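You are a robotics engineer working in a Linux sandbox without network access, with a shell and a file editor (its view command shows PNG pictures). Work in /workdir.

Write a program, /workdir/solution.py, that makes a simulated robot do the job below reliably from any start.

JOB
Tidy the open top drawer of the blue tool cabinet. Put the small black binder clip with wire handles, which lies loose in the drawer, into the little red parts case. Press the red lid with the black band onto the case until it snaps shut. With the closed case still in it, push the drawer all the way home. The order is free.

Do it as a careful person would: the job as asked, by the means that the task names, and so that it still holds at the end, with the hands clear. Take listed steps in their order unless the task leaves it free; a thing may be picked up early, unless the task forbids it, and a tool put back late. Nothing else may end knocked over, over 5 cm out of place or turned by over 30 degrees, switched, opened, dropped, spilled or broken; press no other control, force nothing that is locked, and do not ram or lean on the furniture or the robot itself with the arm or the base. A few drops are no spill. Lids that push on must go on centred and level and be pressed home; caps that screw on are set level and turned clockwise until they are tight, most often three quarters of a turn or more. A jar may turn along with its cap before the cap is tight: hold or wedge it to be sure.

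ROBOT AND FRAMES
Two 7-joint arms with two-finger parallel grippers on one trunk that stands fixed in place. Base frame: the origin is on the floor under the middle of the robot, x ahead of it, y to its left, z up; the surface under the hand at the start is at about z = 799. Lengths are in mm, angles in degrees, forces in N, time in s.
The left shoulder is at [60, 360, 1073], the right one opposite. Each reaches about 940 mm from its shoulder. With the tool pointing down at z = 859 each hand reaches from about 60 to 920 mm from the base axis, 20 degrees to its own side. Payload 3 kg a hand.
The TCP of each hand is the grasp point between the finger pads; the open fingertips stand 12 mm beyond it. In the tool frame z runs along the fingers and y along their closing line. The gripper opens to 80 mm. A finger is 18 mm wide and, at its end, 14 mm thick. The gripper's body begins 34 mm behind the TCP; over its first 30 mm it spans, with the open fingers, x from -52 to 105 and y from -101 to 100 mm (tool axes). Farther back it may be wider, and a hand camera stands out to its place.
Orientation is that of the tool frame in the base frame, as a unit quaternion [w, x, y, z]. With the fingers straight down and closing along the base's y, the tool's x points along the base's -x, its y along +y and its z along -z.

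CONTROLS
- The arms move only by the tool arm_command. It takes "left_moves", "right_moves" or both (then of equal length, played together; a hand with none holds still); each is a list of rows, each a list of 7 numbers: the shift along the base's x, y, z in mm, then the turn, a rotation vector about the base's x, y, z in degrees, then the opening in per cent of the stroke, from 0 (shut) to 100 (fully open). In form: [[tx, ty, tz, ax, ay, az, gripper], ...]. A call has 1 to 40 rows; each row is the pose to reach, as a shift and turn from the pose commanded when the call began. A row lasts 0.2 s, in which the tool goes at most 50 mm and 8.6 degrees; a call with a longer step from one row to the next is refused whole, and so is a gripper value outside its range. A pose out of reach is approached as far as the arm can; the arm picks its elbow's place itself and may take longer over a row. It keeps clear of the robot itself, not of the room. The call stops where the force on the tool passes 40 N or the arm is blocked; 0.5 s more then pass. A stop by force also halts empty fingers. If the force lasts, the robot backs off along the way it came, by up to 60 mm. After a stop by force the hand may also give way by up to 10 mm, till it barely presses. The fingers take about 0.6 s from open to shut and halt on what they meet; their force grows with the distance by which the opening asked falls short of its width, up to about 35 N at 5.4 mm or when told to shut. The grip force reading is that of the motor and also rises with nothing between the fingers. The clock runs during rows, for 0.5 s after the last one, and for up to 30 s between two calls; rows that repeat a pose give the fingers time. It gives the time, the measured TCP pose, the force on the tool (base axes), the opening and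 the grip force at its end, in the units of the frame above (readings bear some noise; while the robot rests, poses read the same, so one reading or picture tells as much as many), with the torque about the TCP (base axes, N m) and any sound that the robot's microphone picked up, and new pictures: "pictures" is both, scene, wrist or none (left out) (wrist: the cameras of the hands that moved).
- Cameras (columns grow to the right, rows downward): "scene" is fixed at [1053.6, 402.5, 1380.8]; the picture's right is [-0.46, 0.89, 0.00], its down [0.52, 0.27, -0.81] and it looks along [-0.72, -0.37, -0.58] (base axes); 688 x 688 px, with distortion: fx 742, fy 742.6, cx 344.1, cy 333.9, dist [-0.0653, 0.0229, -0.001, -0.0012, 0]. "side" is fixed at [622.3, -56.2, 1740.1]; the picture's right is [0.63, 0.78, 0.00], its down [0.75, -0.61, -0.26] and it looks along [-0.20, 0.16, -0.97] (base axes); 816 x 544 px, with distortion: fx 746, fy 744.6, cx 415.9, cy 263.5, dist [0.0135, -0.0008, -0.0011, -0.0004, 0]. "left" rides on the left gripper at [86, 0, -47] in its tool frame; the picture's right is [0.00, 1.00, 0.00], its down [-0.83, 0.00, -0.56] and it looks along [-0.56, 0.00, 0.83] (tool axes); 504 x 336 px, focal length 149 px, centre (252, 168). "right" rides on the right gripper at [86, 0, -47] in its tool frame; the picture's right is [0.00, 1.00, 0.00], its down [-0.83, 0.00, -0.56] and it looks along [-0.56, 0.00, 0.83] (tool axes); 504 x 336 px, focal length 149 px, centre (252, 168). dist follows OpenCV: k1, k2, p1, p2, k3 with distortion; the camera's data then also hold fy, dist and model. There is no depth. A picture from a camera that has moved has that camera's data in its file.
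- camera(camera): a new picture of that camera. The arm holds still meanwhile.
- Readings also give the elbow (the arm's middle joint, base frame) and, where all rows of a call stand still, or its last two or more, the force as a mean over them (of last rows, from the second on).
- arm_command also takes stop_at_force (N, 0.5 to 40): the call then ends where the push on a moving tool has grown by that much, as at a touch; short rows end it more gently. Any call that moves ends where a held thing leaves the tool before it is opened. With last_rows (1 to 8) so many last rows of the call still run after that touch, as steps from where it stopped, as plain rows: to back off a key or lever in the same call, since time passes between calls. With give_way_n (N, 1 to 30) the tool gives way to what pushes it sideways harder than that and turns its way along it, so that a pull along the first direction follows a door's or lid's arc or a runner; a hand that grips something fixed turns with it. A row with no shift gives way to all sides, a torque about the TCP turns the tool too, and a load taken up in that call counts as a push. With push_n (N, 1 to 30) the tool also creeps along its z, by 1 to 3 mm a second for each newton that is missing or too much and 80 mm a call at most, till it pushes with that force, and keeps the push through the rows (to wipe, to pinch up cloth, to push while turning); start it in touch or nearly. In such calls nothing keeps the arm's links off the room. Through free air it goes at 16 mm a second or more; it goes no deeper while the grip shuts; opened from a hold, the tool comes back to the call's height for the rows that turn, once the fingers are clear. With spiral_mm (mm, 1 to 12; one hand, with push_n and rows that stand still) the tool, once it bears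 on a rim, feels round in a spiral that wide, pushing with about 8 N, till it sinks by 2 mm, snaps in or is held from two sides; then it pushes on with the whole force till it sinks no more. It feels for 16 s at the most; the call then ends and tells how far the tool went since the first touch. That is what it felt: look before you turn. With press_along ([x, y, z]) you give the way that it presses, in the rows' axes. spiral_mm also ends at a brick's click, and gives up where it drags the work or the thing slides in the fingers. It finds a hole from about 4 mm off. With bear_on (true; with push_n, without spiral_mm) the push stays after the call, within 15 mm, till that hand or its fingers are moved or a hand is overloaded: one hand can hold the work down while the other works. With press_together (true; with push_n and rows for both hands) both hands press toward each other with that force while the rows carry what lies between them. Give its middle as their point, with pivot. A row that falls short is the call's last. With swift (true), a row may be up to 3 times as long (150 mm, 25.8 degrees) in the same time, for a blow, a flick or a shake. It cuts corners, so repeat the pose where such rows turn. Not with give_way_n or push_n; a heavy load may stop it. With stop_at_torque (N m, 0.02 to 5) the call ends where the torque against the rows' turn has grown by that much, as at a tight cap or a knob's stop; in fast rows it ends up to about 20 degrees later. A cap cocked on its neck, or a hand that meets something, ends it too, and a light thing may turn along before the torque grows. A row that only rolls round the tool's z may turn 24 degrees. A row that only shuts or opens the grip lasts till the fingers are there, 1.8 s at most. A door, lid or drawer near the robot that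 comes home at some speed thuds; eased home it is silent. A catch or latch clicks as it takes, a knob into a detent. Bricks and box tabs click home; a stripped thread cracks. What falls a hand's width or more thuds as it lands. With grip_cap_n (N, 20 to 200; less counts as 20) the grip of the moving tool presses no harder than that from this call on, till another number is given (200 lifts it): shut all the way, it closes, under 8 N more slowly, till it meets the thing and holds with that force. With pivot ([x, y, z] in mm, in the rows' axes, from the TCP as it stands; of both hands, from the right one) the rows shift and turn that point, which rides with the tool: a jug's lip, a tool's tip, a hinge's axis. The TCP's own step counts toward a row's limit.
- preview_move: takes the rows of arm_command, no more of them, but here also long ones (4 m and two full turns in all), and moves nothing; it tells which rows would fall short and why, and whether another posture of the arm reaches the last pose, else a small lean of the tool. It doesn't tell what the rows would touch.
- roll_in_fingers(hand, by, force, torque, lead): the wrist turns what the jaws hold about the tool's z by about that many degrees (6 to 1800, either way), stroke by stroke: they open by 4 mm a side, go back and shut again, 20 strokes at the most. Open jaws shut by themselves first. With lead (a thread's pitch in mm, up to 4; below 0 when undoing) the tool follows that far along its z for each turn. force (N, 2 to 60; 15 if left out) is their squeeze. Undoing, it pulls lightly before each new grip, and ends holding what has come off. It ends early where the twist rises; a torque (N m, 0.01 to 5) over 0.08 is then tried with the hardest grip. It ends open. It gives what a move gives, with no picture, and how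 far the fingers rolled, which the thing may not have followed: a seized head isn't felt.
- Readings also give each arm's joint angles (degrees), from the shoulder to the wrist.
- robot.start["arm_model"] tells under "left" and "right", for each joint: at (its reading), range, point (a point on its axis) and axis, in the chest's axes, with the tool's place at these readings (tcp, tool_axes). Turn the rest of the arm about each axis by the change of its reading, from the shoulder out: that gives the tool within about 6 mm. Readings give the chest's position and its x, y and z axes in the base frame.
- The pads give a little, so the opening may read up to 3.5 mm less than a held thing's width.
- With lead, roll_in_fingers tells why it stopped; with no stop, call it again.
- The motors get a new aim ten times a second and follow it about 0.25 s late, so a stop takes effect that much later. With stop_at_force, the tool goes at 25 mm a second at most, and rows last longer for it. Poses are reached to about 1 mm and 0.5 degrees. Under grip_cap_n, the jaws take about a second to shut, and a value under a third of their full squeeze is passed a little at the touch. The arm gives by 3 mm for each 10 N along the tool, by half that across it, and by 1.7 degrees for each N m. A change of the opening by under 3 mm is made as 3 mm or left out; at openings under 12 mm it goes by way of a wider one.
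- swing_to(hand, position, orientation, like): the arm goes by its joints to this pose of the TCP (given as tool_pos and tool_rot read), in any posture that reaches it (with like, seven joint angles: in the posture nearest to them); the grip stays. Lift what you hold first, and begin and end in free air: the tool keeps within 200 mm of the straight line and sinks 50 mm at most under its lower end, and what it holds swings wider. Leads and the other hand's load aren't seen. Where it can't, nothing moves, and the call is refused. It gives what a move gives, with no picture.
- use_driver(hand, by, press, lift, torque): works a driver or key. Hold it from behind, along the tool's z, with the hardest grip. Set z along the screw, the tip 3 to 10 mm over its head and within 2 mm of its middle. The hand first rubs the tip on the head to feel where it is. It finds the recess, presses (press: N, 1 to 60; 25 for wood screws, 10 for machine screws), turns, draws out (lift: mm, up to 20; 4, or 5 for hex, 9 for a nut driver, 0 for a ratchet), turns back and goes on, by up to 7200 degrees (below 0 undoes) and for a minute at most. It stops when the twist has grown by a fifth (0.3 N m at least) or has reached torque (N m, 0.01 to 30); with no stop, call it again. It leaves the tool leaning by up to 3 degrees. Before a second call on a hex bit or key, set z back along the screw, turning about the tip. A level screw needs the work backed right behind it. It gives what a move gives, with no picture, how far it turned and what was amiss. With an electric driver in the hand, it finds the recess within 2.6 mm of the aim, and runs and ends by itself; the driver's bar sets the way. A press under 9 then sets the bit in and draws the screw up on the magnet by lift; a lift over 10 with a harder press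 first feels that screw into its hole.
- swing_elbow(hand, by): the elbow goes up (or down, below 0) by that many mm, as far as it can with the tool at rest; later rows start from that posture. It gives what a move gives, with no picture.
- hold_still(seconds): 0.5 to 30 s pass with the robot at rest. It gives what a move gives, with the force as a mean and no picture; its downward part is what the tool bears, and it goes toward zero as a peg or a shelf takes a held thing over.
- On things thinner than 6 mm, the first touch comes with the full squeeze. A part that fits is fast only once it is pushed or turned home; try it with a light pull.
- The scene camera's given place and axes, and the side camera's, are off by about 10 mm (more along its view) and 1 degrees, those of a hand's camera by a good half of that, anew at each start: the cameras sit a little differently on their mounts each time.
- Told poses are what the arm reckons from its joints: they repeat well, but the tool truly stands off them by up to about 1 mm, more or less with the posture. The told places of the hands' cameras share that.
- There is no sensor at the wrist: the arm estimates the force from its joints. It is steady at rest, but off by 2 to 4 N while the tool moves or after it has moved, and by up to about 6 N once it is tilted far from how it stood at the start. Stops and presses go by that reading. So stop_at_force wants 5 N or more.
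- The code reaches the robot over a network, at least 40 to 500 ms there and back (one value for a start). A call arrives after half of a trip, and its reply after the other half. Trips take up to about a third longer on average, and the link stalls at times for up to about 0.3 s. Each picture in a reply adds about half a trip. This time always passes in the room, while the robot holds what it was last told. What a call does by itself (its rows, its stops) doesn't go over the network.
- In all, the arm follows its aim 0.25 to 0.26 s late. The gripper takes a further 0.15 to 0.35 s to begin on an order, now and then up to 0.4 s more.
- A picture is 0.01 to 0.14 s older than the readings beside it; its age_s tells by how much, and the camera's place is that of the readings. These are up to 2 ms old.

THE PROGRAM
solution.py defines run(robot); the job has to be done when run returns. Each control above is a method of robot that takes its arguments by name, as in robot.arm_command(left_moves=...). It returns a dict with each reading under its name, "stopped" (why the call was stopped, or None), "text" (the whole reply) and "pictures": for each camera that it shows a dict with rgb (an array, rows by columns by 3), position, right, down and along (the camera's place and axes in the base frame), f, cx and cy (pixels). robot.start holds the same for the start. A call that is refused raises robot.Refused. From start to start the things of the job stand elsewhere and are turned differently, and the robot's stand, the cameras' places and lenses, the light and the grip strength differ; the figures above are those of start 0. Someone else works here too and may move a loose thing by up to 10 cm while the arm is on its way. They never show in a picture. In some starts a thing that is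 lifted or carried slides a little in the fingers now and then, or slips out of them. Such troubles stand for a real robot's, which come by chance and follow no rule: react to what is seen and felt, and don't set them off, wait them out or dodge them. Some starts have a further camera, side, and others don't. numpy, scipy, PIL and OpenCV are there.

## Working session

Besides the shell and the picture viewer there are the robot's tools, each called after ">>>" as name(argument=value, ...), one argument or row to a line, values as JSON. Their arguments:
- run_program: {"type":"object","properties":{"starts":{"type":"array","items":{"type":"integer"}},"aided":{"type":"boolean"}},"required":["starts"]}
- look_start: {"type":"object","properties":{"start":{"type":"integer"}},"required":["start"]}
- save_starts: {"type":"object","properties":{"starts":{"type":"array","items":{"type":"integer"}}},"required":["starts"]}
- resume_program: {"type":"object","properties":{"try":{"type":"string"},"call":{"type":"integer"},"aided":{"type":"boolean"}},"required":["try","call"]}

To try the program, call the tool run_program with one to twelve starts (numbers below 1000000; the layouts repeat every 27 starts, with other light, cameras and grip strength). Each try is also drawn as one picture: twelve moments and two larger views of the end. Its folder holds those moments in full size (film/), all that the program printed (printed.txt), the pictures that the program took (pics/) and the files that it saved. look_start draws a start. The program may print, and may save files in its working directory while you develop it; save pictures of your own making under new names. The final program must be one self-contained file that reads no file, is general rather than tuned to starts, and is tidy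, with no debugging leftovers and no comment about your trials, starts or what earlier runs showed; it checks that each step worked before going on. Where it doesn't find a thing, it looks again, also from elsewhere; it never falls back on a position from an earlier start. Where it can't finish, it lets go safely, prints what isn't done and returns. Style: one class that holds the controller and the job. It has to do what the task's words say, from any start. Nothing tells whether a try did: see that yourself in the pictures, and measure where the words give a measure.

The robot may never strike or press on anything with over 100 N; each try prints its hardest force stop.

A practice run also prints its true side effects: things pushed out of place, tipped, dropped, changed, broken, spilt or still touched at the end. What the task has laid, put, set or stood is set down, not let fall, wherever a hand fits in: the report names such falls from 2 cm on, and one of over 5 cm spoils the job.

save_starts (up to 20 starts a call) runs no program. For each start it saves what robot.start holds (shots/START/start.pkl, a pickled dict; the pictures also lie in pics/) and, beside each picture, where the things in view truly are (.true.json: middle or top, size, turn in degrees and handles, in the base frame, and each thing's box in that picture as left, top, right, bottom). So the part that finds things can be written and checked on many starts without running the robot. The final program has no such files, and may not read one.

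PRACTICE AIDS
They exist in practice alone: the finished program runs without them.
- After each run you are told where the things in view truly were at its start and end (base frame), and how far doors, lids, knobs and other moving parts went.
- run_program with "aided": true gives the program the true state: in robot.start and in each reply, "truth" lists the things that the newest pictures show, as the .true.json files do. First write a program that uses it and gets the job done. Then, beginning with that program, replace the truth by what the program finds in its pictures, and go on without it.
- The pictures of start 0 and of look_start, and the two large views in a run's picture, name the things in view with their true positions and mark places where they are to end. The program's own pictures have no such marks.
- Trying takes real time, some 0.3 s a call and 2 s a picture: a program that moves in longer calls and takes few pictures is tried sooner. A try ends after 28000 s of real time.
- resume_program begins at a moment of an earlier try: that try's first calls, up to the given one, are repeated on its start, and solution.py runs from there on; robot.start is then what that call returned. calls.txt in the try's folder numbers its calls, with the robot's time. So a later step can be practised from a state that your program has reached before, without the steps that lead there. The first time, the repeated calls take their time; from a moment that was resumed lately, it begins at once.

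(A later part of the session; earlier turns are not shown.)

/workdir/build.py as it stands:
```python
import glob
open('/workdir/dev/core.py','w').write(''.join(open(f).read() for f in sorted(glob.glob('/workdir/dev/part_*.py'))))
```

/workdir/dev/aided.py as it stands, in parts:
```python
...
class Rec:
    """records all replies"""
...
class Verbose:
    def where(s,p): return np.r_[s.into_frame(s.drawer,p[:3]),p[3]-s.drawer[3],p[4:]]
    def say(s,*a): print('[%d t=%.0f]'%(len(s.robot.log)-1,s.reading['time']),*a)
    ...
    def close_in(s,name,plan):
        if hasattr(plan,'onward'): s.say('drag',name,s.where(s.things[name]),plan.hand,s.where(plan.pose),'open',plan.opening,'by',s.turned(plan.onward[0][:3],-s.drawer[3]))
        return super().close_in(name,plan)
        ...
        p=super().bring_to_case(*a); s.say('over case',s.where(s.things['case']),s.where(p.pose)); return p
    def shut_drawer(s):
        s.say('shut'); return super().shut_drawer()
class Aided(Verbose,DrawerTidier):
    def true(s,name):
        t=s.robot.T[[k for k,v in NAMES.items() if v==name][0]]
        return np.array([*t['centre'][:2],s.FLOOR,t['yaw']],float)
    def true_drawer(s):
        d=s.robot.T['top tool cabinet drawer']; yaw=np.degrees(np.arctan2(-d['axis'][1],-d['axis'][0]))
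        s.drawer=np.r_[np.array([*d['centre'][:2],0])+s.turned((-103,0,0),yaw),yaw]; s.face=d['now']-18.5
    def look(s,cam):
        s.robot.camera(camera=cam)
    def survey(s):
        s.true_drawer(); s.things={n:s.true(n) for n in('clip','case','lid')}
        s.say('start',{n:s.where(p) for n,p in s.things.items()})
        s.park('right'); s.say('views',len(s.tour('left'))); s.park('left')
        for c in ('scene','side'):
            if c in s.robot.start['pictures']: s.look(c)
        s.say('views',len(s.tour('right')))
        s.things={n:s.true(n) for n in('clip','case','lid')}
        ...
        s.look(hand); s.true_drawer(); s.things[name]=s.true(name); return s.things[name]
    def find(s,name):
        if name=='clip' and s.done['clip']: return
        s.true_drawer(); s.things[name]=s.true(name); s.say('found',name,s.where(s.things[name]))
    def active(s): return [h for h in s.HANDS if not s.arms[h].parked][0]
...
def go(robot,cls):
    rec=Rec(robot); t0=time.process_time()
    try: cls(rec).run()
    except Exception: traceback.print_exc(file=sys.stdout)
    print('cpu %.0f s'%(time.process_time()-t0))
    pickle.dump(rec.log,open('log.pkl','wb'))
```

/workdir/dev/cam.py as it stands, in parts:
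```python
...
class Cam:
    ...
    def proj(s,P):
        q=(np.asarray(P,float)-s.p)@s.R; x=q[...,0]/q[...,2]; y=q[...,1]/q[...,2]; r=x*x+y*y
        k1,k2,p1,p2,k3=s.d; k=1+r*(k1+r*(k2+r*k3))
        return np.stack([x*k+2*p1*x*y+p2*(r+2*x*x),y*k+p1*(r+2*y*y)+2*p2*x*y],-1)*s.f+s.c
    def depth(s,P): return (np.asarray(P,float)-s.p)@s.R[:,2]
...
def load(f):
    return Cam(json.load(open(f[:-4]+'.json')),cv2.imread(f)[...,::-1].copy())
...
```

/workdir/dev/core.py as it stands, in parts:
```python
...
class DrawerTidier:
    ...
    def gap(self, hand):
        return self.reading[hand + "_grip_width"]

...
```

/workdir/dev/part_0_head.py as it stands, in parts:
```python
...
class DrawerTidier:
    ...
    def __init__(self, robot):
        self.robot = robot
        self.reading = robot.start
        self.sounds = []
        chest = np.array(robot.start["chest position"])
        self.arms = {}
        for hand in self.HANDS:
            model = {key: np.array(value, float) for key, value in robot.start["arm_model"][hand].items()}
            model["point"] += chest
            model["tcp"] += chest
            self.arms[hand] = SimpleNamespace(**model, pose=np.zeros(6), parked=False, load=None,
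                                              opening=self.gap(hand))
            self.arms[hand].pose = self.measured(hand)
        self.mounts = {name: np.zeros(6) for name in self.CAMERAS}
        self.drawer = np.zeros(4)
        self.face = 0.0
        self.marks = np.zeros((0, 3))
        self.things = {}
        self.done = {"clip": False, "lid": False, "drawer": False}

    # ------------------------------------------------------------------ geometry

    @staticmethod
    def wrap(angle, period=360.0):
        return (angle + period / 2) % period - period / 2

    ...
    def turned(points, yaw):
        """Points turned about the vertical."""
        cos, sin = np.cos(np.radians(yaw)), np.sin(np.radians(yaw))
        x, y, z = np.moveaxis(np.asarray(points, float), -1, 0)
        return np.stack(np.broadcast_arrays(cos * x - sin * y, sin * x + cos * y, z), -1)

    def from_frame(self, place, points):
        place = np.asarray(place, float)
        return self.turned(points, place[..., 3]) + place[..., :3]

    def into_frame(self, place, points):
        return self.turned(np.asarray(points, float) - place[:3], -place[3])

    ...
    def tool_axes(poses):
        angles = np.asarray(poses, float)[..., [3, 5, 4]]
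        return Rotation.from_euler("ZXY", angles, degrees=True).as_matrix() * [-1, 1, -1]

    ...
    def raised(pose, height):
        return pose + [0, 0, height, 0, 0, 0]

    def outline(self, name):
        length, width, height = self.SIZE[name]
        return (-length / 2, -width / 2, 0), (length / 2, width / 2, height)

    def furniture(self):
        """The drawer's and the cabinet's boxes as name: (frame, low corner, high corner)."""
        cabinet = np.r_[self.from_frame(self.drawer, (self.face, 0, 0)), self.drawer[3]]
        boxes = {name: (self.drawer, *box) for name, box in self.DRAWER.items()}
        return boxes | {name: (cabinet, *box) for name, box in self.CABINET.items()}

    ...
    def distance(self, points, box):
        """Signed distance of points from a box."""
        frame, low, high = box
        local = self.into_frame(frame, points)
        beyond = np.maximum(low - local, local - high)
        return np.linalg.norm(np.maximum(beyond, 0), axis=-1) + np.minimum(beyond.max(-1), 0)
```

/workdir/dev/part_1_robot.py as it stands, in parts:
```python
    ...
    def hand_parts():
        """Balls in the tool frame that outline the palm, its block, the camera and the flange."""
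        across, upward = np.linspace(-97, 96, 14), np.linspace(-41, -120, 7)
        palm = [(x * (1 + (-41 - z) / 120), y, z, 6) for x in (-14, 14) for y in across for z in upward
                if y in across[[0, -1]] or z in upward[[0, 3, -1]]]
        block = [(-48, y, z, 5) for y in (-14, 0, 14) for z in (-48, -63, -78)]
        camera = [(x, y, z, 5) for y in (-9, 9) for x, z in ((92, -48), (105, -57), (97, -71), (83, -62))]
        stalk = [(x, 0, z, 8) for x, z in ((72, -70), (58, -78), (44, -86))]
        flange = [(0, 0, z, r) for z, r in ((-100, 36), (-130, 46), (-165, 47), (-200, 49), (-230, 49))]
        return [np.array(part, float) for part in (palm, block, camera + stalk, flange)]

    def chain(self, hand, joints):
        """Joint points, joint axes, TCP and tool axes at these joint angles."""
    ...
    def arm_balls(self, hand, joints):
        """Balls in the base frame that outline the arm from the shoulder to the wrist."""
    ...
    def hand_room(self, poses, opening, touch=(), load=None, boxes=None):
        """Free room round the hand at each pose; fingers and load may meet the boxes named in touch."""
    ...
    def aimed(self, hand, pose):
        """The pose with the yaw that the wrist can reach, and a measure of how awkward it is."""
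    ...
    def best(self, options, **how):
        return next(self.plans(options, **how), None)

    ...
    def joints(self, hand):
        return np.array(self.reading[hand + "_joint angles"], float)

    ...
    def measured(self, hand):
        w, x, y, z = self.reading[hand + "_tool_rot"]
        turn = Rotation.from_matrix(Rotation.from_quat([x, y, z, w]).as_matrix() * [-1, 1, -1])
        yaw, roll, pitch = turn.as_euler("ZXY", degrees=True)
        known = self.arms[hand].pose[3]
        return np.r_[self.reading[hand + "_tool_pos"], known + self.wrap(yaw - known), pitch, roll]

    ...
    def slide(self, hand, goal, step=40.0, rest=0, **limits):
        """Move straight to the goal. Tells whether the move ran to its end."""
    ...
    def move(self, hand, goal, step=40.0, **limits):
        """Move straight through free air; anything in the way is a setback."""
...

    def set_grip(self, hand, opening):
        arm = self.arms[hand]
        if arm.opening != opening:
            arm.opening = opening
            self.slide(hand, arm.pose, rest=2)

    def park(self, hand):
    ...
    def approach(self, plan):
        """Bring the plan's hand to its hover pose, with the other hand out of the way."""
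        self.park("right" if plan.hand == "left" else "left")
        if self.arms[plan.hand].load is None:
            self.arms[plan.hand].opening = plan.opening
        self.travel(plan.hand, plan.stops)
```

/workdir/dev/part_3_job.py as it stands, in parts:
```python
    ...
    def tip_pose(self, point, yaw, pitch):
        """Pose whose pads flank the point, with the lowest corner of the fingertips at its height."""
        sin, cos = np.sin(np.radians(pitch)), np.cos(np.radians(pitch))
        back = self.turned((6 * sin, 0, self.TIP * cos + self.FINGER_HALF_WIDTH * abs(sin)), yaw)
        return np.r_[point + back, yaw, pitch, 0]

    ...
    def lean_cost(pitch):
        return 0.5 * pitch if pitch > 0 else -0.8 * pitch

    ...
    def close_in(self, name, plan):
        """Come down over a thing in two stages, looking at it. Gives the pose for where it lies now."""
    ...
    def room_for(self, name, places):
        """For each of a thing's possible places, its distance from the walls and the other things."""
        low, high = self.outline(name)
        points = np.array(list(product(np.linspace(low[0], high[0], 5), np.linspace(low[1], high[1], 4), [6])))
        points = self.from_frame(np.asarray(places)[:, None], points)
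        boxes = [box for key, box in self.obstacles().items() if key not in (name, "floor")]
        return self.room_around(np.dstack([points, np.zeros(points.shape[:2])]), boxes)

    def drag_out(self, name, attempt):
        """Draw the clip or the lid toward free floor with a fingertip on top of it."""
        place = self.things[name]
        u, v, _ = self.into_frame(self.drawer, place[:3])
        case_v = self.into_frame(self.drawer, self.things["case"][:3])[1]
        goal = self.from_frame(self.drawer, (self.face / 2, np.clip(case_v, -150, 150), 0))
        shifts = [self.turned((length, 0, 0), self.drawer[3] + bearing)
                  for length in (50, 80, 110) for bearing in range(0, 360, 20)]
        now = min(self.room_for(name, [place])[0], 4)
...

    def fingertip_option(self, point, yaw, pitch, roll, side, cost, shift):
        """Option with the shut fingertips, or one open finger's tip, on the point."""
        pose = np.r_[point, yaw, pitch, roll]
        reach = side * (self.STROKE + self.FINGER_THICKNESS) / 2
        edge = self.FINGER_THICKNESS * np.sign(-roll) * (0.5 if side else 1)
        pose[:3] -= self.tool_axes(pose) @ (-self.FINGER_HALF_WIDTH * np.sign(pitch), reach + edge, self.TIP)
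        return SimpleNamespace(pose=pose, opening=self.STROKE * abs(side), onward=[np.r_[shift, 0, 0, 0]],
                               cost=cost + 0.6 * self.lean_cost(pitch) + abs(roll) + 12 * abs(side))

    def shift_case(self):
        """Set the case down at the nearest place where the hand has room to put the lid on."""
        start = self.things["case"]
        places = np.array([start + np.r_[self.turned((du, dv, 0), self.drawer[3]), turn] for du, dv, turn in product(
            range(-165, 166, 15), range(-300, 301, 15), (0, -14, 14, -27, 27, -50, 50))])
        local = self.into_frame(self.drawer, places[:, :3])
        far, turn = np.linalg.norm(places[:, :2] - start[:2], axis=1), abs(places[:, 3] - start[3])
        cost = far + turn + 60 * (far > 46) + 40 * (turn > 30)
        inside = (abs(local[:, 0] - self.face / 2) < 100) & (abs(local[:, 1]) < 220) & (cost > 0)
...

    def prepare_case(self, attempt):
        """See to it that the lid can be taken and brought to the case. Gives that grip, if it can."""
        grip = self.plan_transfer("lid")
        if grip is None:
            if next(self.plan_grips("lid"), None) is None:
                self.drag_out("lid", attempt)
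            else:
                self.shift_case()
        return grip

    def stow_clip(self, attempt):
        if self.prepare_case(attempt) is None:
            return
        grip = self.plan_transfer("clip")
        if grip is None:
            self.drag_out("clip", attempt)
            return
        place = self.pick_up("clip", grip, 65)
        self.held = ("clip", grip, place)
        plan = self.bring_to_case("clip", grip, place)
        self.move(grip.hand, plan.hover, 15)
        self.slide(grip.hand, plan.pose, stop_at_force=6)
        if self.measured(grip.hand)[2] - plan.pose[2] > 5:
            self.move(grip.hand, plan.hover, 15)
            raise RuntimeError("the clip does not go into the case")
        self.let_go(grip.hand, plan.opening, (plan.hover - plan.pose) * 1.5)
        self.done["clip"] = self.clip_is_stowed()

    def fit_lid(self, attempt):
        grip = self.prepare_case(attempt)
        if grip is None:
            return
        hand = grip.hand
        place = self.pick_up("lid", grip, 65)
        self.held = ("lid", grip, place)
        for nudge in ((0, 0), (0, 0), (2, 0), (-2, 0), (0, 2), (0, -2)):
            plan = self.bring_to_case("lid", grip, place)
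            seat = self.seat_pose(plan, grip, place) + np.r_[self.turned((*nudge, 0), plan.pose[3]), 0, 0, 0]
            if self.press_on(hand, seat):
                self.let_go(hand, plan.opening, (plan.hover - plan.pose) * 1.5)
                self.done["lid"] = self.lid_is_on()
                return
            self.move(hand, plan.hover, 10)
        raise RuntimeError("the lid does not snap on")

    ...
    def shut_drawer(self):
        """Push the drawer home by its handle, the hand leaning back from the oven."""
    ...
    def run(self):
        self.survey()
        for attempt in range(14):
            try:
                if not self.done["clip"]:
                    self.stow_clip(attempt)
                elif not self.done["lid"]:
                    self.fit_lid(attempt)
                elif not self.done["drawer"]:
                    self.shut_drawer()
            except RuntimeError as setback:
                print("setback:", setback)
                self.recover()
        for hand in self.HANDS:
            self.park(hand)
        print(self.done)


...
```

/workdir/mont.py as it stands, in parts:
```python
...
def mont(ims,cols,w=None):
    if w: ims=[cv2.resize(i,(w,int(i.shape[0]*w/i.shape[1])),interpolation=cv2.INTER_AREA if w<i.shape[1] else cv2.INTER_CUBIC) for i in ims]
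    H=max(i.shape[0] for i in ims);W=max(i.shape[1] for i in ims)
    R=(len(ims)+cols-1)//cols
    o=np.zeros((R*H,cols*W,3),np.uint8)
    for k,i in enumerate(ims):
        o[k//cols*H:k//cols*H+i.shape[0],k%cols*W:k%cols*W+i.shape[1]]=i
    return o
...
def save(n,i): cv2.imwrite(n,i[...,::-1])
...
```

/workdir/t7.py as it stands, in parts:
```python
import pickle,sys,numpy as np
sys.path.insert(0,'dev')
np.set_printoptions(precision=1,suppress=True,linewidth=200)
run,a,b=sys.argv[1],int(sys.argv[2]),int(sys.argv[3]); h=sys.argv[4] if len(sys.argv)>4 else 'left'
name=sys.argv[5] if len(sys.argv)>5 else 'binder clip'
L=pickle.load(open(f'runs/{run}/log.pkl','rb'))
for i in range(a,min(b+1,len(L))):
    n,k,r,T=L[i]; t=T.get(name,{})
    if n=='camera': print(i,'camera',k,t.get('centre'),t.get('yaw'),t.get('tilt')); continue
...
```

```bash
cd /workdir && cat >> dev/aided.py <<'E'
def resumed(robot,cls,run,call):
    """controller for a resumed try (call = index in that run's log)"""
    L=pickle.load(open(f'/workdir/runs/{run}/log.pkl','rb'))
    rec=Rec(robot); rec.T=dict(L[call][3])|rec.T
    st=dict(L[0][2]); 
    for n,k,r,T in L[1:call+1]: st.update({a:b for a,b in r.items() if a!='pictures'})
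    st.update({a:b for a,b in robot.start.items() if a!='pictures'}); rec.start=st
    c=cls(rec)
    for h in c.HANDS:
        p=c.measured(h); c.arms[h].pose=c.aimed(h,p)[0]; c.arms[h].parked=abs(p[1])>440 and p[2]>1100
    return c
E
head -40 runs/008_start0/calls.txt | cut -c1-120
cat > solution.py <<'E'
import sys; sys.path.insert(0,'/workdir/dev')
from aided import *
def run(robot):
    c=resumed(robot,Aided,'008_start0',26); c.true_drawer(); c.things={n:c.true(n) for n in('clip','case','lid')}
    def st(tag):
        t=c.robot.T['binder clip']; print('  ',tag,c.where(c.true('clip'))[[0,1,3]],'tilt',t['tilt'],t['foot_top_z'],'w',c.gap('left'),'F',c.reading['left_contact_force'],'z',c.measured('left')[2].round(1))
    place=c.things['clip']
    opts=[SimpleNamespace(pose=c.tip_pose(c.from_frame(place,(0,y,1.5)),place[3]+90+skew+flip,p),opening=44,width=14,cost=abs(skew)/2+c.lean_cost(p)) for y in(16,) for skew in range(-45,46,15) for flip in(0,180) for p in(0,15,30,42,-15,-25)]
    c.MARGIN=3
    plan=c.best(opts,touch=('clip','floor'),rise=65); print(plan.hand,c.where(plan.pose))
    c.approach(plan); c.look('left'); c.move('left',c.raised(plan.pose,25)); c.look('left'); c.slide('left',plan.pose,stop_at_force=8); st('down')
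    c.arms['left'].opening=0; c.slide('left',c.arms['left'].pose,rest=5,grip_cap_n=20); c.look('left'); st('shut')
    sh=np.r_[c.turned((90,0,2),c.drawer[3]),0,0,0]
    c.slide('left',c.arms['left'].pose+sh,8); c.look('left'); st('towed')
    c.set_grip('left',50); c.move('left',c.raised(c.arms['left'].pose,40),15); c.look('left'); st('free')
E
```

```text
1 3.3 s arm_command
2 6.8 s arm_command
3 6.9 s camera
4 10.1 s arm_command
5 10.3 s camera
6 12.1 s arm_command
7 12.3 s camera
8 17.3 s arm_command
9 17.4 s camera
10 19.2 s arm_command
11 19.4 s camera
12 23.2 s arm_command
13 23.4 s camera
14 23.6 s camera
15 38.9 s arm_command
16 41.8 s arm_command
17 41.9 s camera
18 43.3 s arm_command
19 43.5 s camera
20 45.4 s arm_command
21 47.1 s arm_command
22 48.3 s arm_command
23 49.4 s arm_command
24 51.1 s arm_command
25 52.8 s arm_command
26 54.2 s arm_command
27 60.2 s arm_command
28 62.3 s arm_command
29 62.5 s camera
30 63.9 s arm_command
31 64.0 s camera
32 65.5 s arm_command
33 67.4 s arm_command
34 71.9 s arm_command
35 72.9 s arm_command
36 77.0 s arm_command
37 77.2 s camera
38 78.6 s arm_command
39 78.7 s camera
40 80.2 s arm_command
```

>>> resume_program(
  try="008_start0",
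  call=26,
  aided=true,
)

```text
start 0: the program ran to its end; ended at 71 s after 12 calls; force stops 0; side effects: none; picture: runs/009_start0/film.png
truly, at the start (base frame, mm): binder clip middle [525.0, 198.0, 807.0], turned -166.0 degrees; red fuse case middle [736.0, 120.0, 819.0], turned -170.0 degrees; top tool cabinet drawer middle [531.0, 105.0, 841.0], slid to 330.0 (shut 0.0, open 375.0); lab oven heat dial middle [558.0, -148.0, 1032.0], turned to 0.0 degrees (shut 0.0, open 270.0); lab oven door middle [681.0, -49.0, 1315.0], turned to 0.0 degrees (shut 0.0, open 110.0); fuse case lid middle [445.0, -21.0, 806.0], turned 45.0 degrees
truly, at the end (base frame, mm): binder clip middle [579.0, 144.0, 807.0], turned -167.0 degrees; red fuse case middle [728.0, 139.0, 819.0], turned -163.0 degrees; top tool cabinet drawer middle [531.0, 105.0, 841.0], slid to 330.0 (shut 0.0, open 375.0); fuse case lid middle [445.0, -21.0, 806.0], turned 45.0 degrees; lab oven heat dial middle [558.0, -148.0, 1032.0], turned to 0.0 degrees (shut 0.0, open 270.0); second tool cabinet drawer middle [764.0, -128.0, 694.0], slid to 0.0 (shut 0.0, open 375.0); third tool cabinet drawer middle [764.0, -128.0, 547.0], slid to 0.0 (shut 0.0, open 375.0)
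truly, parts that move: top tool cabinet drawer slides from 0 (shut) to 375 (open) mm: 330 at the start, 330 to 330 on the way, 330 at the end; lab oven heat dial turns from 0 (shut) to 270 (open) degrees: 0 at the start, 0 to 0 on the way, 0 at the end; lab oven door turns from 0 (shut) to 110 (open) degrees: 0 at the start, 0 to 0 on the way, 0 at the end; second tool cabinet drawer slides from 0 (shut) to 375 (open) mm: 0 at the start, 0 to 0 on the way, 0 at the end; third tool cabinet drawer slides from 0 (shut) to 375 (open) mm: 0 at the start, 0 to 0 on the way, 0 at the end
left [ 50.2  51.2 815.4 -31.   42.    0. ]
   down [  33.    61.5 -121. ] tilt 0 [799.0, 816.0] w 44.3 F [-0.9, 0.7, 2.4] z 815.0
   shut [  33.    61.5 -122. ] tilt 0 [799.0, 816.0] w 13.2 F [-0.8, 0.8, 2.3] z 815.1
   [8] !! the left wrist leant on something, up to 18 N
   [8] !! stopped in row 12 (left hand): the arm was blocked (hand on something outside); the commanded pose is now the measured one
   towed [ 109.4   61.5 -122. ] tilt 0 [800.0, 817.0] w 13.2 F [-1.7, -0.1, 1.6] z 816.2
   [10] !! the left wrist leant on something, up to 5 N
   free [ 109.4   61.5 -122. ] tilt 0 [799.0, 816.0] w 50.4 F [-2.3, 0.3, 0.2] z 855.9
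```

```bash
cd /workdir && cat > t9.py <<'E'
import sys; sys.path.insert(0,'dev')
from aided import *
class R: pass
def ctl(run,call):
    L=pickle.load(open(f'runs/{run}/log.pkl','rb')); r=R(); st=dict(L[0][2])
    for n,k,x,T in L[1:call+1]: st.update({a:b for a,b in x.items() if a!='pictures'})
    r.start=st; r.T=L[call][3]; r.log=[0]; c=Aided(r); c.true_drawer(); return c
if __name__=='__main__':
  for call in (45,46,47):
    c=ctl('008_start7',call); j=c.joints('left'); B=c.arm_balls('left',j)
    print(call,j,c.where(c.measured('left')),c.face)
    if call!=46: continue
    P,A,tcp,tool=c.chain('left',j); print(c.into_frame(c.drawer,P)); print(c.turned(A,-c.drawer[3]).round(2))
    for b in B[6:]:
        d={n:c.distance(b[:3],x)-b[3] for n,x in c.furniture().items()}; n=min(d,key=d.get); print(c.into_frame(c.drawer,b[:3]),b[3],n,round(d[n],1))
E
python3 t9.py; ls runs/008_start7/film runs/009_start0/film; grep -n "" runs/009_start0/calls.txt | tail -13
```

```text
45 [ 31.7  23.1  -4.2 129.6  53.7  59.1  30.5] [ 40.7 190.3 827.7  -0.2  44.8   0.3] 311.5
46 [ 28.5  36.4  -4.6 106.6  48.9  67.4  36.8] [ 94.2  94.7 826.7  -0.5  45.1   0.1] 311.5
[[  -1.4  662.6 1072.9]
 [  -1.4  662.6 1072.9]
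 [  51.9  482.8 1327.3]
 [  77.1  421.1 1278.4]
 [ 191.3  146.4 1022.1]
 [ 191.3  146.4 1022.1]
 [ 164.6   94.2  896.6]]
[[ 0.   0.  -1. ]
 [ 1.   0.3  0. ]
 [-0.2  0.6 -0.8]
 [ 0.9  0.3  0.1]
 [-0.2  0.6  0.8]
 [ 0.4  0.8 -0.4]
 [ 0.7 -0.   0.7]]
[ 118.1  312.2 1261.1] 62.0 oven door 130.1
[ 130.3  284.5 1221.3] 62.0 oven door 111.7
[ 133.9  240.9 1189.9] 60.0 oven door 107.6
[ 126.8  177.4 1169.1] 38.0 oven door 136.7
[ 129.3  136.5 1141.7] 38.0 oven door 134.2
[ 138.1  107.7 1107.9] 42.0 oven door 121.4
[ 154.9   78.5 1058. ] 52.0 oven door 96.3
[ 174.2  114.4 1039. ] 52.0 oven door 81.8
[ 193.5  150.4 1020. ] 52.0 oven base 66.0
[ 209.5  107.9 1003.4] 52.0 oven base 50.0
[229.8  73.5 982.6] 46.0 oven base 35.7
47 [ 28.4  36.   -4.6 106.9  48.9  67.5  36.9] [ 93.8  95.9 828.3  -0.4  45.3   0.3] 311.5
runs/008_start7/film:
00_0s.png
01_20s.png
02_39s.png
03_53s.png
04_73s.png
05_93s.png
06_113s.png
07_134s.png
08_160s.png
09_180s.png
10_212s.png
11_243s.png

runs/009_start0/film:
00_0s.png
01_7s.png
02_12s.png
03_17s.png
04_23s.png
05_39s.png
06_45s.png
07_51s.png
08_57s.png
09_64s.png
10_69s.png
11_71s.png
26:26 54.2 s arm_command
27:27 57.0 s arm_command
28:28 57.1 s camera
29:29 58.1 s arm_command
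30:30 58.3 s camera
31:31 60.0 s arm_command
32:32 63.7 s arm_command
33:33 63.9 s camera
34:34 67.0 s arm_command
35:35 67.2 s camera
36:36 68.9 s arm_command
37:37 70.2 s arm_command
38:38 70.3 s camera
```

```bash
cd /workdir && python3 - <<'E'
s=open('dev/part_1_robot.py').read()
old="""        flange = [(0, 0, z, r) for z, r in ((-100, 36), (-130, 46), (-165, 47), (-200, 49), (-230, 49))]
"""
new="""        flange = [(0, 0, z, r) for z, r in ((-100, 36), (-130, 46), (-165, 47), (-200, 48), (-225, 47))]
        flange += [(34 * np.cos(angle), 34 * np.sin(angle), -254, 15) for angle in np.arange(10) * np.pi / 5]
"""
assert old in s
open('dev/part_1_robot.py','w').write(s.replace(old,new))
E
python3 build.py
cat > t10.py <<'E'
from t9 import *
c=ctl('008_start7',39); c.things={n:c.true(n) for n in('clip','case','lid')}
place=c.things['clip']
for y in(-18,-22,-26,-30,-34):
    best=[]
    for x in (0,-4,4):
      for skew in range(-30,31,5):
        for flip in(0,180):
            for p in(15,30,36,42,48,-15,-25,-30):
                pose=c.tip_pose(c.from_frame(place,(x,y,2)),place[3]+90+skew+flip,p)
                best.append((c.hand_room(pose,58,('clip','floor'))[0].round(1),x,skew,flip,p))
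    print(y,sorted(best)[-3:])
E
python3 t10.py
```

```text
-18 [(np.float64(-4.9), 4, 20, 0, -30), (np.float64(-4.6), 4, 30, 0, -30), (np.float64(-4.3), -4, 25, 0, -15)]
-22 [(np.float64(-4.7), -4, 30, 180, 48), (np.float64(-4.7), 0, 30, 180, 36), (np.float64(-4.2), 0, 25, 0, -15)]
-26 [(np.float64(-4.1), 4, 25, 0, -15), (np.float64(-3.4), 0, 5, 180, 48), (np.float64(-2.2), -4, 5, 180, 48)]
-30 [(np.float64(-1.3), 4, 0, 180, 48), (np.float64(-0.5), 0, 5, 180, 48), (np.float64(0.6), -4, 5, 180, 48)]
-34 [(np.float64(1.5), 4, 0, 180, 48), (np.float64(2.4), 0, 5, 180, 48), (np.float64(3.4), -4, 5, 180, 48)]
```

```bash
cd /workdir && python3 - <<'E'
s=open('dev/part_3_job.py').read()
a=s.index("    def drag_out(self, name, attempt):"); b=s.index("    def fingertip_option(")
new='''    def free_shifts(self, name):
        """Shifts that would take a thing to open floor near the case, the best first."""
        place = self.things[name]
        case_v = self.into_frame(self.drawer, self.things["case"][:3])[1]
        goal = self.from_frame(self.drawer, (self.face / 2, np.clip(case_v, -150, 150), 0))
        now = min(self.room_for(name, [place])[0], 4)

        def demerit(shift):
            rooms = self.room_for(name, [place + np.r_[share * shift, 0] for share in np.linspace(0.1, 1, 10)])
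            u, v, _ = self.into_frame(self.drawer, place[:3] + shift)
            cramped = max(abs(u - self.face / 2) - 35, 0) + max(abs(v) - 180, 0) + max(35 - rooms[-1], 0)
            return (cramped + 0.25 * np.linalg.norm((place[:3] + shift - goal)[:2])
                    + 0.2 * np.linalg.norm(shift) + 20 * max(now - rooms.min(), 0))

        return sorted((self.turned((length, 0, 0), self.drawer[3] + bearing)
                       for length in (40, 70, 100, 130) for bearing in range(0, 360, 20)), key=demerit)

    def pinches(self, place):
        """Options for pinching the clip from any side, by its wires or by its body."""
        contour = np.array([(x, y, 0) for y in np.linspace(-26, 26, 27) for x in np.linspace(-1, 1, 9) * (16 if y < -3 else 6.5)])
        options = []
        for anchor, yaw in product((17, -15), range(0, 360, 10)):
            local = self.turned(contour - (0, anchor, 0), -yaw)
            span = local[abs(local[:, 0]) < 15, 1]
            point = self.turned((0, (span.min() + span.max()) / 2, 1.5), yaw) + (0, anchor, 0)
            options += [SimpleNamespace(pose=self.tip_pose(self.from_frame(place, point), place[3] + yaw, pitch),
                                        opening=min(np.ceil(np.ptp(span) / 10) * 10 + 20, self.STROKE), pinch=True,
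                                        cost=0.7 * abs(self.wrap(yaw, 90)) + 0.6 * self.lean_cost(pitch))
                        for pitch in (0, 15, 30, 42, -15, -25)]
        return options

    def presses(self, name, place):
        """Options for setting the shut fingertips, or one open finger's tip, on top of a thing."""
        if name == "clip":
            spots = [((0, 14, 6), 0), ((0, -12, 11), 12), ((-10, -14, 12), 24), ((10, -14, 12), 24),
                     ((-12, -21, 16), 40), ((12, -21, 16), 40)]
        else:
            spots = [((0, 0, 13), 0), ((0, -16, 13), 10), ((0, 16, 13), 10), ((-30, 0, 11), 20), ((30, 0, 11), 20)]
        options = []
        for (spot, cost), yaw, pitch, side in product(spots, range(0, 360, 15), (0, 15, 30, 45, -15, -25), (0, -1, 1)):
            pose = np.r_[self.from_frame(place, spot), self.drawer[3] + yaw, pitch, 0]
            tip = (-self.FINGER_HALF_WIDTH * np.sign(pitch), side * (self.STROKE + self.FINGER_THICKNESS) / 2, self.TIP)
            pose[:3] -= self.tool_axes(pose) @ tip
            options.append(SimpleNamespace(pose=pose, opening=self.STROKE * abs(side), pinch=False,
                                           cost=60 + cost + 0.6 * self.lean_cost(pitch) + 25 * abs(side)))
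        return options

    def draw_out(self, name):
        """Draw the clip or the lid to open floor, pinched or under a fingertip, in a new way each time."""
        place = self.things[name]
        options = self.presses(name, place) + (self.pinches(place) if name == "clip" else [])
        for option in options:
            option.cost += self.chance.uniform(0, 20 * self.draws)
        self.draws += 1
        for shift in self.free_shifts(name)[:16:2]:
            for option in options:
                option.onward = [np.r_[shift, 0, 0, 0]]
            plan = self.best(options, touch=(name, "floor"), rise=65, tries=12)
            if plan is not None:
                break
        else:
            raise RuntimeError(f"no fingertip reaches the {name}")
        hand, arm = plan.hand, self.arms[plan.hand]
        pose = self.close_in(name, plan)
        if plan.pinch:
            self.slide(hand, pose, stop_at_force=8)
            self.set_grip(hand, 0, grip_cap_n=20)
            self.slide(hand, arm.pose + np.r_[shift + [0, 0, 2], 0, 0, 0], 10)
            self.set_grip(hand, plan.opening, grip_cap_n=200)
        else:
            self.move(hand, self.raised(pose, 12), stop_at_force=8)
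            if not self.slide(hand, self.raised(pose, -4), 3, stop_at_force=5):
                self.slide(hand, arm.pose + np.r_[shift + [0, 0, -1.5], 0, 0, 0], 6)
        self.things.pop(name)
        self.withdraw(hand)
        self.find(name, near=place + np.r_[shift, 0])

    def lay_down(self):
        """Tip over a clip that has come to stand on its spine or on its side."""
        place = self.things["clip"]
        height = 0.7 * self.size["clip"][2]
        options = []
        for heading, yaw, pitch in product((90, -90, 60, -60, 120, -120), range(0, 360, 30), (0, 20, 40, -20)):
            way = self.turned((1, 0, 0), place[3] + heading)
            room = self.room_for("clip", [place + np.r_[45 * way, 0]])[0]
            start = self.tip_pose(place[:3] - 34 * way + [0, 0, height], place[3] + yaw, pitch)
            options.append(SimpleNamespace(pose=start, opening=0, onward=[np.r_[55 * way, 0, 0, 0]],
                                           cost=abs(abs(heading) - 90) + max(50 - room, 0) + self.lean_cost(pitch)))
        plan = self.best(options, touch=("clip",), rise=45)
        if plan is None:
            self.draw_out("clip")
            return
        self.approach(plan)
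        self.move(plan.hand, plan.pose, stop_at_force=8)
        self.slide(plan.hand, plan.pose + plan.onward[0], 5)
        self.things.pop("clip")
        self.withdraw(plan.hand)
        self.find("clip", near=place + plan.onward[0][:4])

    def withdraw(self, hand, height=45.0):
        """Lift the hand clear of the things on the floor, by the roomier of two ways."""
        arm = self.arms[hand]
        goals = [self.raised(arm.pose, height), arm.pose - np.r_[height * self.tool_axes(arm.pose)[:, 2], 0, 0, 0]]
        rooms = self.hand_room(goals, arm.opening, boxes=self.furniture())
        self.move(hand, goals[int(rooms[0] < min(rooms[1], self.MARGIN))], 15)

'''
c=s.index("    def shift_case(self):")
s=s[:a]+new+s[c:]
s=s.replace('''    def prepare_case(self, attempt):''','''    def prepare_case(self):''').replace('self.drag_out("lid", attempt)','self.draw_out("lid")').replace('self.drag_out("clip", attempt)','self.draw_out("clip")')
s=s.replace('''    def stow_clip(self, attempt):
        if self.prepare_case(attempt) is None:
            return
''','''    def stow_clip(self):
        if self.prepare_case() is None:
            return
        if self.stance != "lying":
            self.lay_down()
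            return
''').replace('def fit_lid(self, attempt)','def fit_lid(self)').replace('self.prepare_case(attempt)','self.prepare_case()').replace('self.stow_clip(attempt)','self.stow_clip()').replace('self.fit_lid(attempt)','self.fit_lid()')
open('dev/part_3_job.py','w').write(s)
s=open('dev/part_1_robot.py').read()
s=s.replace('''    def set_grip(self, hand, opening):
        arm = self.arms[hand]
        if arm.opening != opening:
            arm.opening = opening
            self.slide(hand, arm.pose, rest=2)
''','''    def set_grip(self, hand, opening, **limits):
        arm = self.arms[hand]
        if arm.opening != opening:
            arm.opening = opening
            self.slide(hand, arm.pose, rest=2, **limits)
''')
open('dev/part_1_robot.py','w').write(s)
s=open('dev/part_0_head.py').read()
s=s.replace('''        self.things = {}
''','''        self.things = {}
        self.size = dict(self.SIZE)
        self.stance = "lying"
        self.held = None
        self.draws = 0
        self.chance = np.random.default_rng(0)
''').replace("length, width, height = self.SIZE[name]","length, width, height = self.size[name]")
open('dev/part_0_head.py','w').write(s)
s=open('dev/aided.py').read()
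s=s.replace('''        return np.array([*t['centre'][:2],s.FLOOR,t['yaw']],float)
''','''        if name=='clip':
            h=t['foot_top_z'][1]-t['foot_top_z'][0]; s.stance='lying' if h<25 else 'side' if h<42 else 'standing'
            s.size['clip']={'lying':(32,53,17),'side':(53,17,32),'standing':(32,17,53)}[s.stance]
        return np.array([*t['centre'][:2],s.FLOOR,t['yaw']],float)
''').replace("def find(s,name):\n        if name=='clip' and s.done['clip']: return\n","def find(s,name,near=None):\n        if name=='clip' and s.done['clip']: return\n        for h in s.HANDS:\n            if not s.arms[h].parked: s.look(h)\n")
s=s.replace("s.say('found',name,s.where(s.things[name]))","s.say('found',name,s.where(s.things[name])[[0,1,3]],s.stance if name=='clip' else '')")
s=s.replace("s.say('start',{n:s.where(p) for n,p in s.things.items()})","s.say('start',*[f'{n} {s.where(p)[[0,1,3]]}' for n,p in s.things.items()])")
s=s.replace("s.say('drag',name","s.say('pinch' if plan.pinch else 'drag',name")
s=s.replace("    def shut_drawer(s):","    def lay_down(s):\n        s.say('lay down',s.stance); return super().lay_down()\n    def shut_drawer(s):")
open('dev/aided.py','w').write(s)
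E
python3 build.py; cat > solution.py <<'E'
import sys; sys.path.insert(0,'/workdir/dev')
import aided
def run(robot): aided.go(robot,aided.Aided)
E
```

```text
(no output)
```

>>> run_program(
  starts=[0,7,3],
  aided=true,
)

```text
start 0: the program ran to its end; ended at 158 s after 81 calls; force stops 0; side effects: none; picture: runs/010_start0/film.png
truly, at the start (base frame, mm): binder clip middle [525.0, 198.0, 807.0], turned -166.0 degrees; red fuse case middle [736.0, 120.0, 819.0], turned -170.0 degrees; top tool cabinet drawer middle [531.0, 105.0, 841.0], slid to 330.0 (shut 0.0, open 375.0); lab oven heat dial middle [558.0, -148.0, 1032.0], turned to 0.0 degrees (shut 0.0, open 270.0); lab oven door middle [681.0, -49.0, 1315.0], turned to 0.0 degrees (shut 0.0, open 110.0); fuse case lid middle [445.0, -21.0, 806.0], turned 45.0 degrees
truly, at the end (base frame, mm): binder clip middle [951.0, -95.0, 811.0], turned 100.0 degrees; red fuse case middle [952.0, -95.0, 819.0], turned -170.0 degrees; top tool cabinet drawer middle [764.0, -128.0, 841.0], slid to 0.0 (shut 0.0, open 375.0)
truly, parts that move: top tool cabinet drawer slides from 0 (shut) to 375 (open) mm: 330 at the start, 0 to 330 on the way, 0 at the end; lab oven heat dial turns from 0 (shut) to 270 (open) degrees: 0 at the start, 0 to 0 on the way, 0 at the end; lab oven door turns from 0 (shut) to 110 (open) degrees: 0 at the start, 0 to 0 on the way, 0 at the end; second tool cabinet drawer slides from 0 (shut) to 375 (open) mm: 0 at the start, 0 to 0 on the way, 0 at the end; third tool cabinet drawer slides from 0 (shut) to 375 (open) mm: 0 at the start, 0 to 0 on the way, 0 at the end
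[0 t=0] start clip [  33.    61.5 -121. ] case [ 237.4  155.6 -125. ] lid [ 131.3 -149.9   90. ]
[11 t=18] views 5
[14 t=22] views 0
[14 t=22] pick case left [212.4 119.9 838.  -35.    0.    0. ] w 3
[27 t=54] found case [ 206.9  156.3 -125. ] 
[27 t=54] pinch clip [  33.    61.5  799.  -121. ] left [  51.3   58.7  815.2 -191.   -25.     0. ] open 60.0 by [65.8 23.9  0. ]
[37 t=76] found clip [  96.6   87.  -102. ] lying
[37 t=76] pick clip left [ 82.   90.1 816.9 -12.   30.    0. ] w 32
[48 t=96] over case [ 206.9  156.3  799.  -125. ] [ 215.5  168.6  855.9 -125.    30.     0. ]
[53 t=102] clip [803.0, 820.0] [ 2.  -0.3  0. ]
[53 t=102] pick lid left [ 131.3 -149.9  814.   -90.     0.     0. ] w 52
[62 t=119] over case [ 206.9  156.3  799.  -125. ] [ 206.9  156.3  854.  -125.     0.     0. ]
[62 t=119] in hand [ -0.1  -0.2 -15.2] 0
   press [-3.8, -0.2, 5.7] [ 0.3  0.4 -0.2  0.1  0.1  0. ] []
   press [-3.3, -0.3, 10.8] [ 0.4 -0.1 -0.3 -0.   0.2  0. ] []
   [68] !! heard: snap
   press [-5.1, 1.2, 13.8] [ 0.1  0.1 -1.3 -0.   0.2  0. ] ['heard: snap']
[72 t=133] lid [839.0, 853.0] [  0.   0.   0. 180.]
[72 t=133] shut
   [78] !! heard: click
   shut 0.5483262265099301 ['heard: click']
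{'clip': True, 'lid': True, 'drawer': np.True_}
cpu 16 s

start 7: the program ran to its end; ended at 258 s after 142 calls; force stops 0; side effects: none; picture: runs/010_start7/film.png
truly, at the start (base frame, mm): binder clip middle [368.0, 100.0, 807.0], turned 89.0 degrees; red fuse case middle [544.0, 211.0, 819.0], turned 105.0 degrees; top tool cabinet drawer middle [602.0, -35.0, 841.0], slid to 330.0 (shut 0.0, open 375.0); lab oven heat dial middle [855.0, -8.0, 1032.0], turned to -0.0 degrees (shut 0.0, open 270.0); lab oven door middle [756.0, 115.0, 1315.0], turned to 0.0 degrees (shut 0.0, open 110.0); fuse case lid middle [728.0, -120.0, 806.0], turned 135.0 degrees
truly, at the end (base frame, mm): binder clip middle [422.0, 75.0, 824.0], turned 74.0 degrees; red fuse case middle [524.0, 190.0, 819.0], turned 105.0 degrees; top tool cabinet drawer middle [602.0, -35.0, 841.0], slid to 330.1 (shut 0.0, open 375.0)
truly, parts that move: top tool cabinet drawer slides from 0 (shut) to 375 (open) mm: 330 at the start, 330 to 330.1 on the way, 330.1 at the end; lab oven heat dial turns from 0 (shut) to 270 (open) degrees: -0 at the start, -0 to -0 on the way, -0 at the end; lab oven door turns from 0 (shut) to 110 (open) degrees: 0 at the start, 0 to 0 on the way, 0 at the end; second tool cabinet drawer slides from 0 (shut) to 375 (open) mm: 0 at the start, 0 to 0 on the way, 0 at the end
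t of its goal
[85 t=164] found case [206.9 214.3  60. ] 
[86 t=164] found lid [ 132.  -149.2   90. ] 
[87 t=164] found clip [ 54.2 204.4  30. ] standing
[87 t=164] lay down standing
[87 t=164] drag clip [ 54.2 204.4 799.   30. ] left [ 73.5 193.1 829.9 -30.   30.    0. ] open 0.0 by [ 76.6 -64.3   0. ]
[97 t=184] found clip [ 54.2 204.4  30. ] standing
[97 t=184] lay down standing
[97 t=184] drag clip [ 54.2 204.4 799.   30. ] left [  65.   200.   824.9 -210.   -15.     0. ] open 0.0 by [ 76.6 -64.3   0. ]
setback: the left hand fell short of its goal
[103 t=197] found case [206.9 214.3  60. ] 
[104 t=197] found lid [ 132.  -149.2   90. ] 
[105 t=197] found clip [ 54.2 202.9  30. ] standing
[105 t=197] lay down standing
[105 t=197] drag clip [ 54.2 202.9 799.   30. ] left [  75.1  190.8  827.  -165.     0.     0. ] open 0.0 by [ 76.6 -64.3   0. ]
setback: the left hand fell short of its goal
[107 t=203] found case [206.9 214.3  60. ] 
[108 t=203] found lid [ 132.  -149.2   90. ] 
[109 t=203] found clip [ 54.2 204.4  30. ] standing
[109 t=203] lay down standing
[109 t=203] drag clip [ 54.2 204.4 799.   30. ] left [ 68.3 198.1 825.9 -30.   30.    0. ] open 0.0 by [ 76.6 -64.3   0. ]
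setback: the left hand was stopped: stopped in row 1 (left hand): the force on the tool changed by as much as was asked; the commanded pose now lies on the row's line, as far along as the tool got
[117 t=218] found case [206.9 214.3  60. ] 
[118 t=218] found lid [ 132.  -149.2   90. ] 
[119 t=218] found clip [ 54.2 202.9  31. ] standing
[119 t=218] lay down standing
[119 t=218] drag clip [ 54.2 202.9 799.   31. ] left [  55.   194.1  823.9 -195.   -15.     0. ] open 0.0 by [ 76.6 -64.3   0. ]
setback: the left hand fell short of its goal
[125 t=232] found case [206.9 214.3  60. ] 
[126 t=232] found lid [ 132.  -149.2   90. ] 
[127 t=232] found clip [ 54.9 202.2  31. ] standing
[127 t=232] lay down standing
[127 t=232] drag clip [ 54.9 202.2 799.   31. ] left [  58.4  193.5  824.7 -210.   -25.     0. ] open 0.0 by [ 76.6 -64.3   0. ]
setback: the left hand fell short of its goal
[129 t=237] found case [206.9 214.3  60. ] 
[130 t=237] found lid [ 132.  -149.2   90. ] 
[131 t=237] found clip [ 54.2 204.4  28. ] standing
[131 t=237] lay down standing
[131 t=237] drag clip [ 54.2 204.4 799.   28. ] left [  69.8  194.2  828.9 -210.   -15.     0. ] open 0.0 by [ 76.6 -64.3   0. ]
[139 t=249] found clip [ 53.5 205.1  29. ] standing
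{'clip': False, 'lid': False, 'drawer': False}
cpu 34 s

start 3: the program ran to its end; ended at 138 s after 79 calls; force stops 0; side effects: none; picture: runs/010_start3/film.png
truly, at the start (base frame, mm): binder clip middle [451.0, 55.0, 807.0], turned -51.0 degrees; red fuse case middle [529.0, 86.0, 819.0], turned 90.0 degrees; top tool cabinet drawer middle [501.0, 50.0, 841.0], slid to 330.0 (shut 0.0, open 375.0); lab oven heat dial middle [699.0, -110.0, 1032.0], turned to -0.0 degrees (shut 0.0, open 270.0); fuse case lid middle [530.0, -100.0, 806.0], turned 90.0 degrees; lab oven door middle [716.0, 47.0, 1315.0], turned to 0.0 degrees (shut 0.0, open 110.0)
truly, at the end (base frame, mm): binder clip middle [875.0, 85.0, 811.0], turned 1.0 degrees; red fuse case middle [873.0, 85.0, 819.0], turned 90.0 degrees; top tool cabinet drawer middle [831.0, 50.0, 841.0], slid to -0.0 (shut 0.0, open 375.0)
truly, parts that move: top tool cabinet drawer slides from 0 (shut) to 375 (open) mm: 330 at the start, 0 to 330 on the way, -0 at the end; lab oven heat dial turns from 0 (shut) to 270 (open) degrees: -0 at the start, -0 to -0 on the way, -0 at the end; lab oven door turns from 0 (shut) to 110 (open) degrees: 0 at the start, 0 to 0 on the way, 0 at the end; second tool cabinet drawer slides from 0 (shut) to 375 (open) mm: 0 at the start, 0 to 0 on the way, 0 at the end; third tool cabinet drawer slides from 0 (shut) to 375 (open) mm: 0 at the start, 0 to 0 on the way, 0 at the end
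[0 t=0] start clip [ 53.   5. -51.] case [131.  36.  90.] lid [ 132. -150.   90.]
[11 t=18] views 5
[25 t=43] views 5
[25 t=43] pinch clip [ 53.   5. 799. -51.] left [  68.3    9.5  812.5 -161.     0.     0. ] open 60.0 by [ 35.  -60.6   0. ]
[38 t=70] found clip [ 86. -57. -70.] lying
[38 t=70] pick clip left [  69.1  -63.2  814.  -160.     0.     0. ] w 32
[47 t=83] over case [131.  36. 799.  90.] [131.  18. 853. -90.   0.   0.]
[52 t=88] clip [803.0, 820.0] [-1. -1.  0.]
[52 t=88] pick lid left [ 132. -150.  814.  -90.    0.    0.] w 52
[61 t=101] over case [131.  36. 799.  90.] [131.  36. 854. -90.   0.   0.]
[61 t=101] in hand [  0.2   1.4 -15.5] 0
   press [0.2, -1.0, 7.3] [ 0.4 -0.3 -0.2  0.  -0.1  0.1] []
   [66] !! heard: snap
   press [-0.5, -0.8, 12.3] [ 0.6 -0.5 -1.3 -0.  -0.1 -0.1] ['heard: snap']
[70 t=113] lid [839.0, 853.0] [0. 0. 0. 0.]
[70 t=113] shut
   [76] !! heard: click
   shut 0.7636470838733658 ['heard: click']
{'clip': True, 'lid': True, 'drawer': np.True_}
cpu 2 s
```

```bash
cd /workdir && cat > t11.py <<'E'
import sys,pickle; sys.path.insert(0,'dev')
from cam import *; from mont import *
def crops(run,name='binder clip',maxd=150,half=45,out=250):
    L=pickle.load(open(f'runs/{run}/log.pkl','rb')); o=[]
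    for i,(n,k,r,T) in enumerate(L):
        for cn,p in (r.get('pictures') or {}).items():
            if name not in T: continue
            c=Cam(p,p['rgb']); P=np.array(T[name]['centre'],float); d=c.depth(P)
            if d<20 or d>maxd: continue
            u,v=c.proj(P)
            if not(20<u<p['rgb'].shape[1]-20 and 20<v<p['rgb'].shape[0]-20): continue
            s=out/(2*half*c.f[0]/d); M=np.array([[s,0,out/2-s*u],[0,s,out/2-s*v]])
            im=cv2.warpAffine(p['rgb'],M,(out,out),flags=cv2.INTER_CUBIC)
            o.append(lab((255*(im/255.)**0.6).astype(np.uint8),f'{i}{cn[0]} {d:.0f}'))
    return o
if __name__=='__main__':
    o=crops('010_start3',maxd=125)[:8]+crops('010_start0',maxd=125)[:5]+crops('008_start7',maxd=125)[2:5]
    save('viz/a.png',mont(o,4))
E
python3 t11.py
```

```text
(no output)
```

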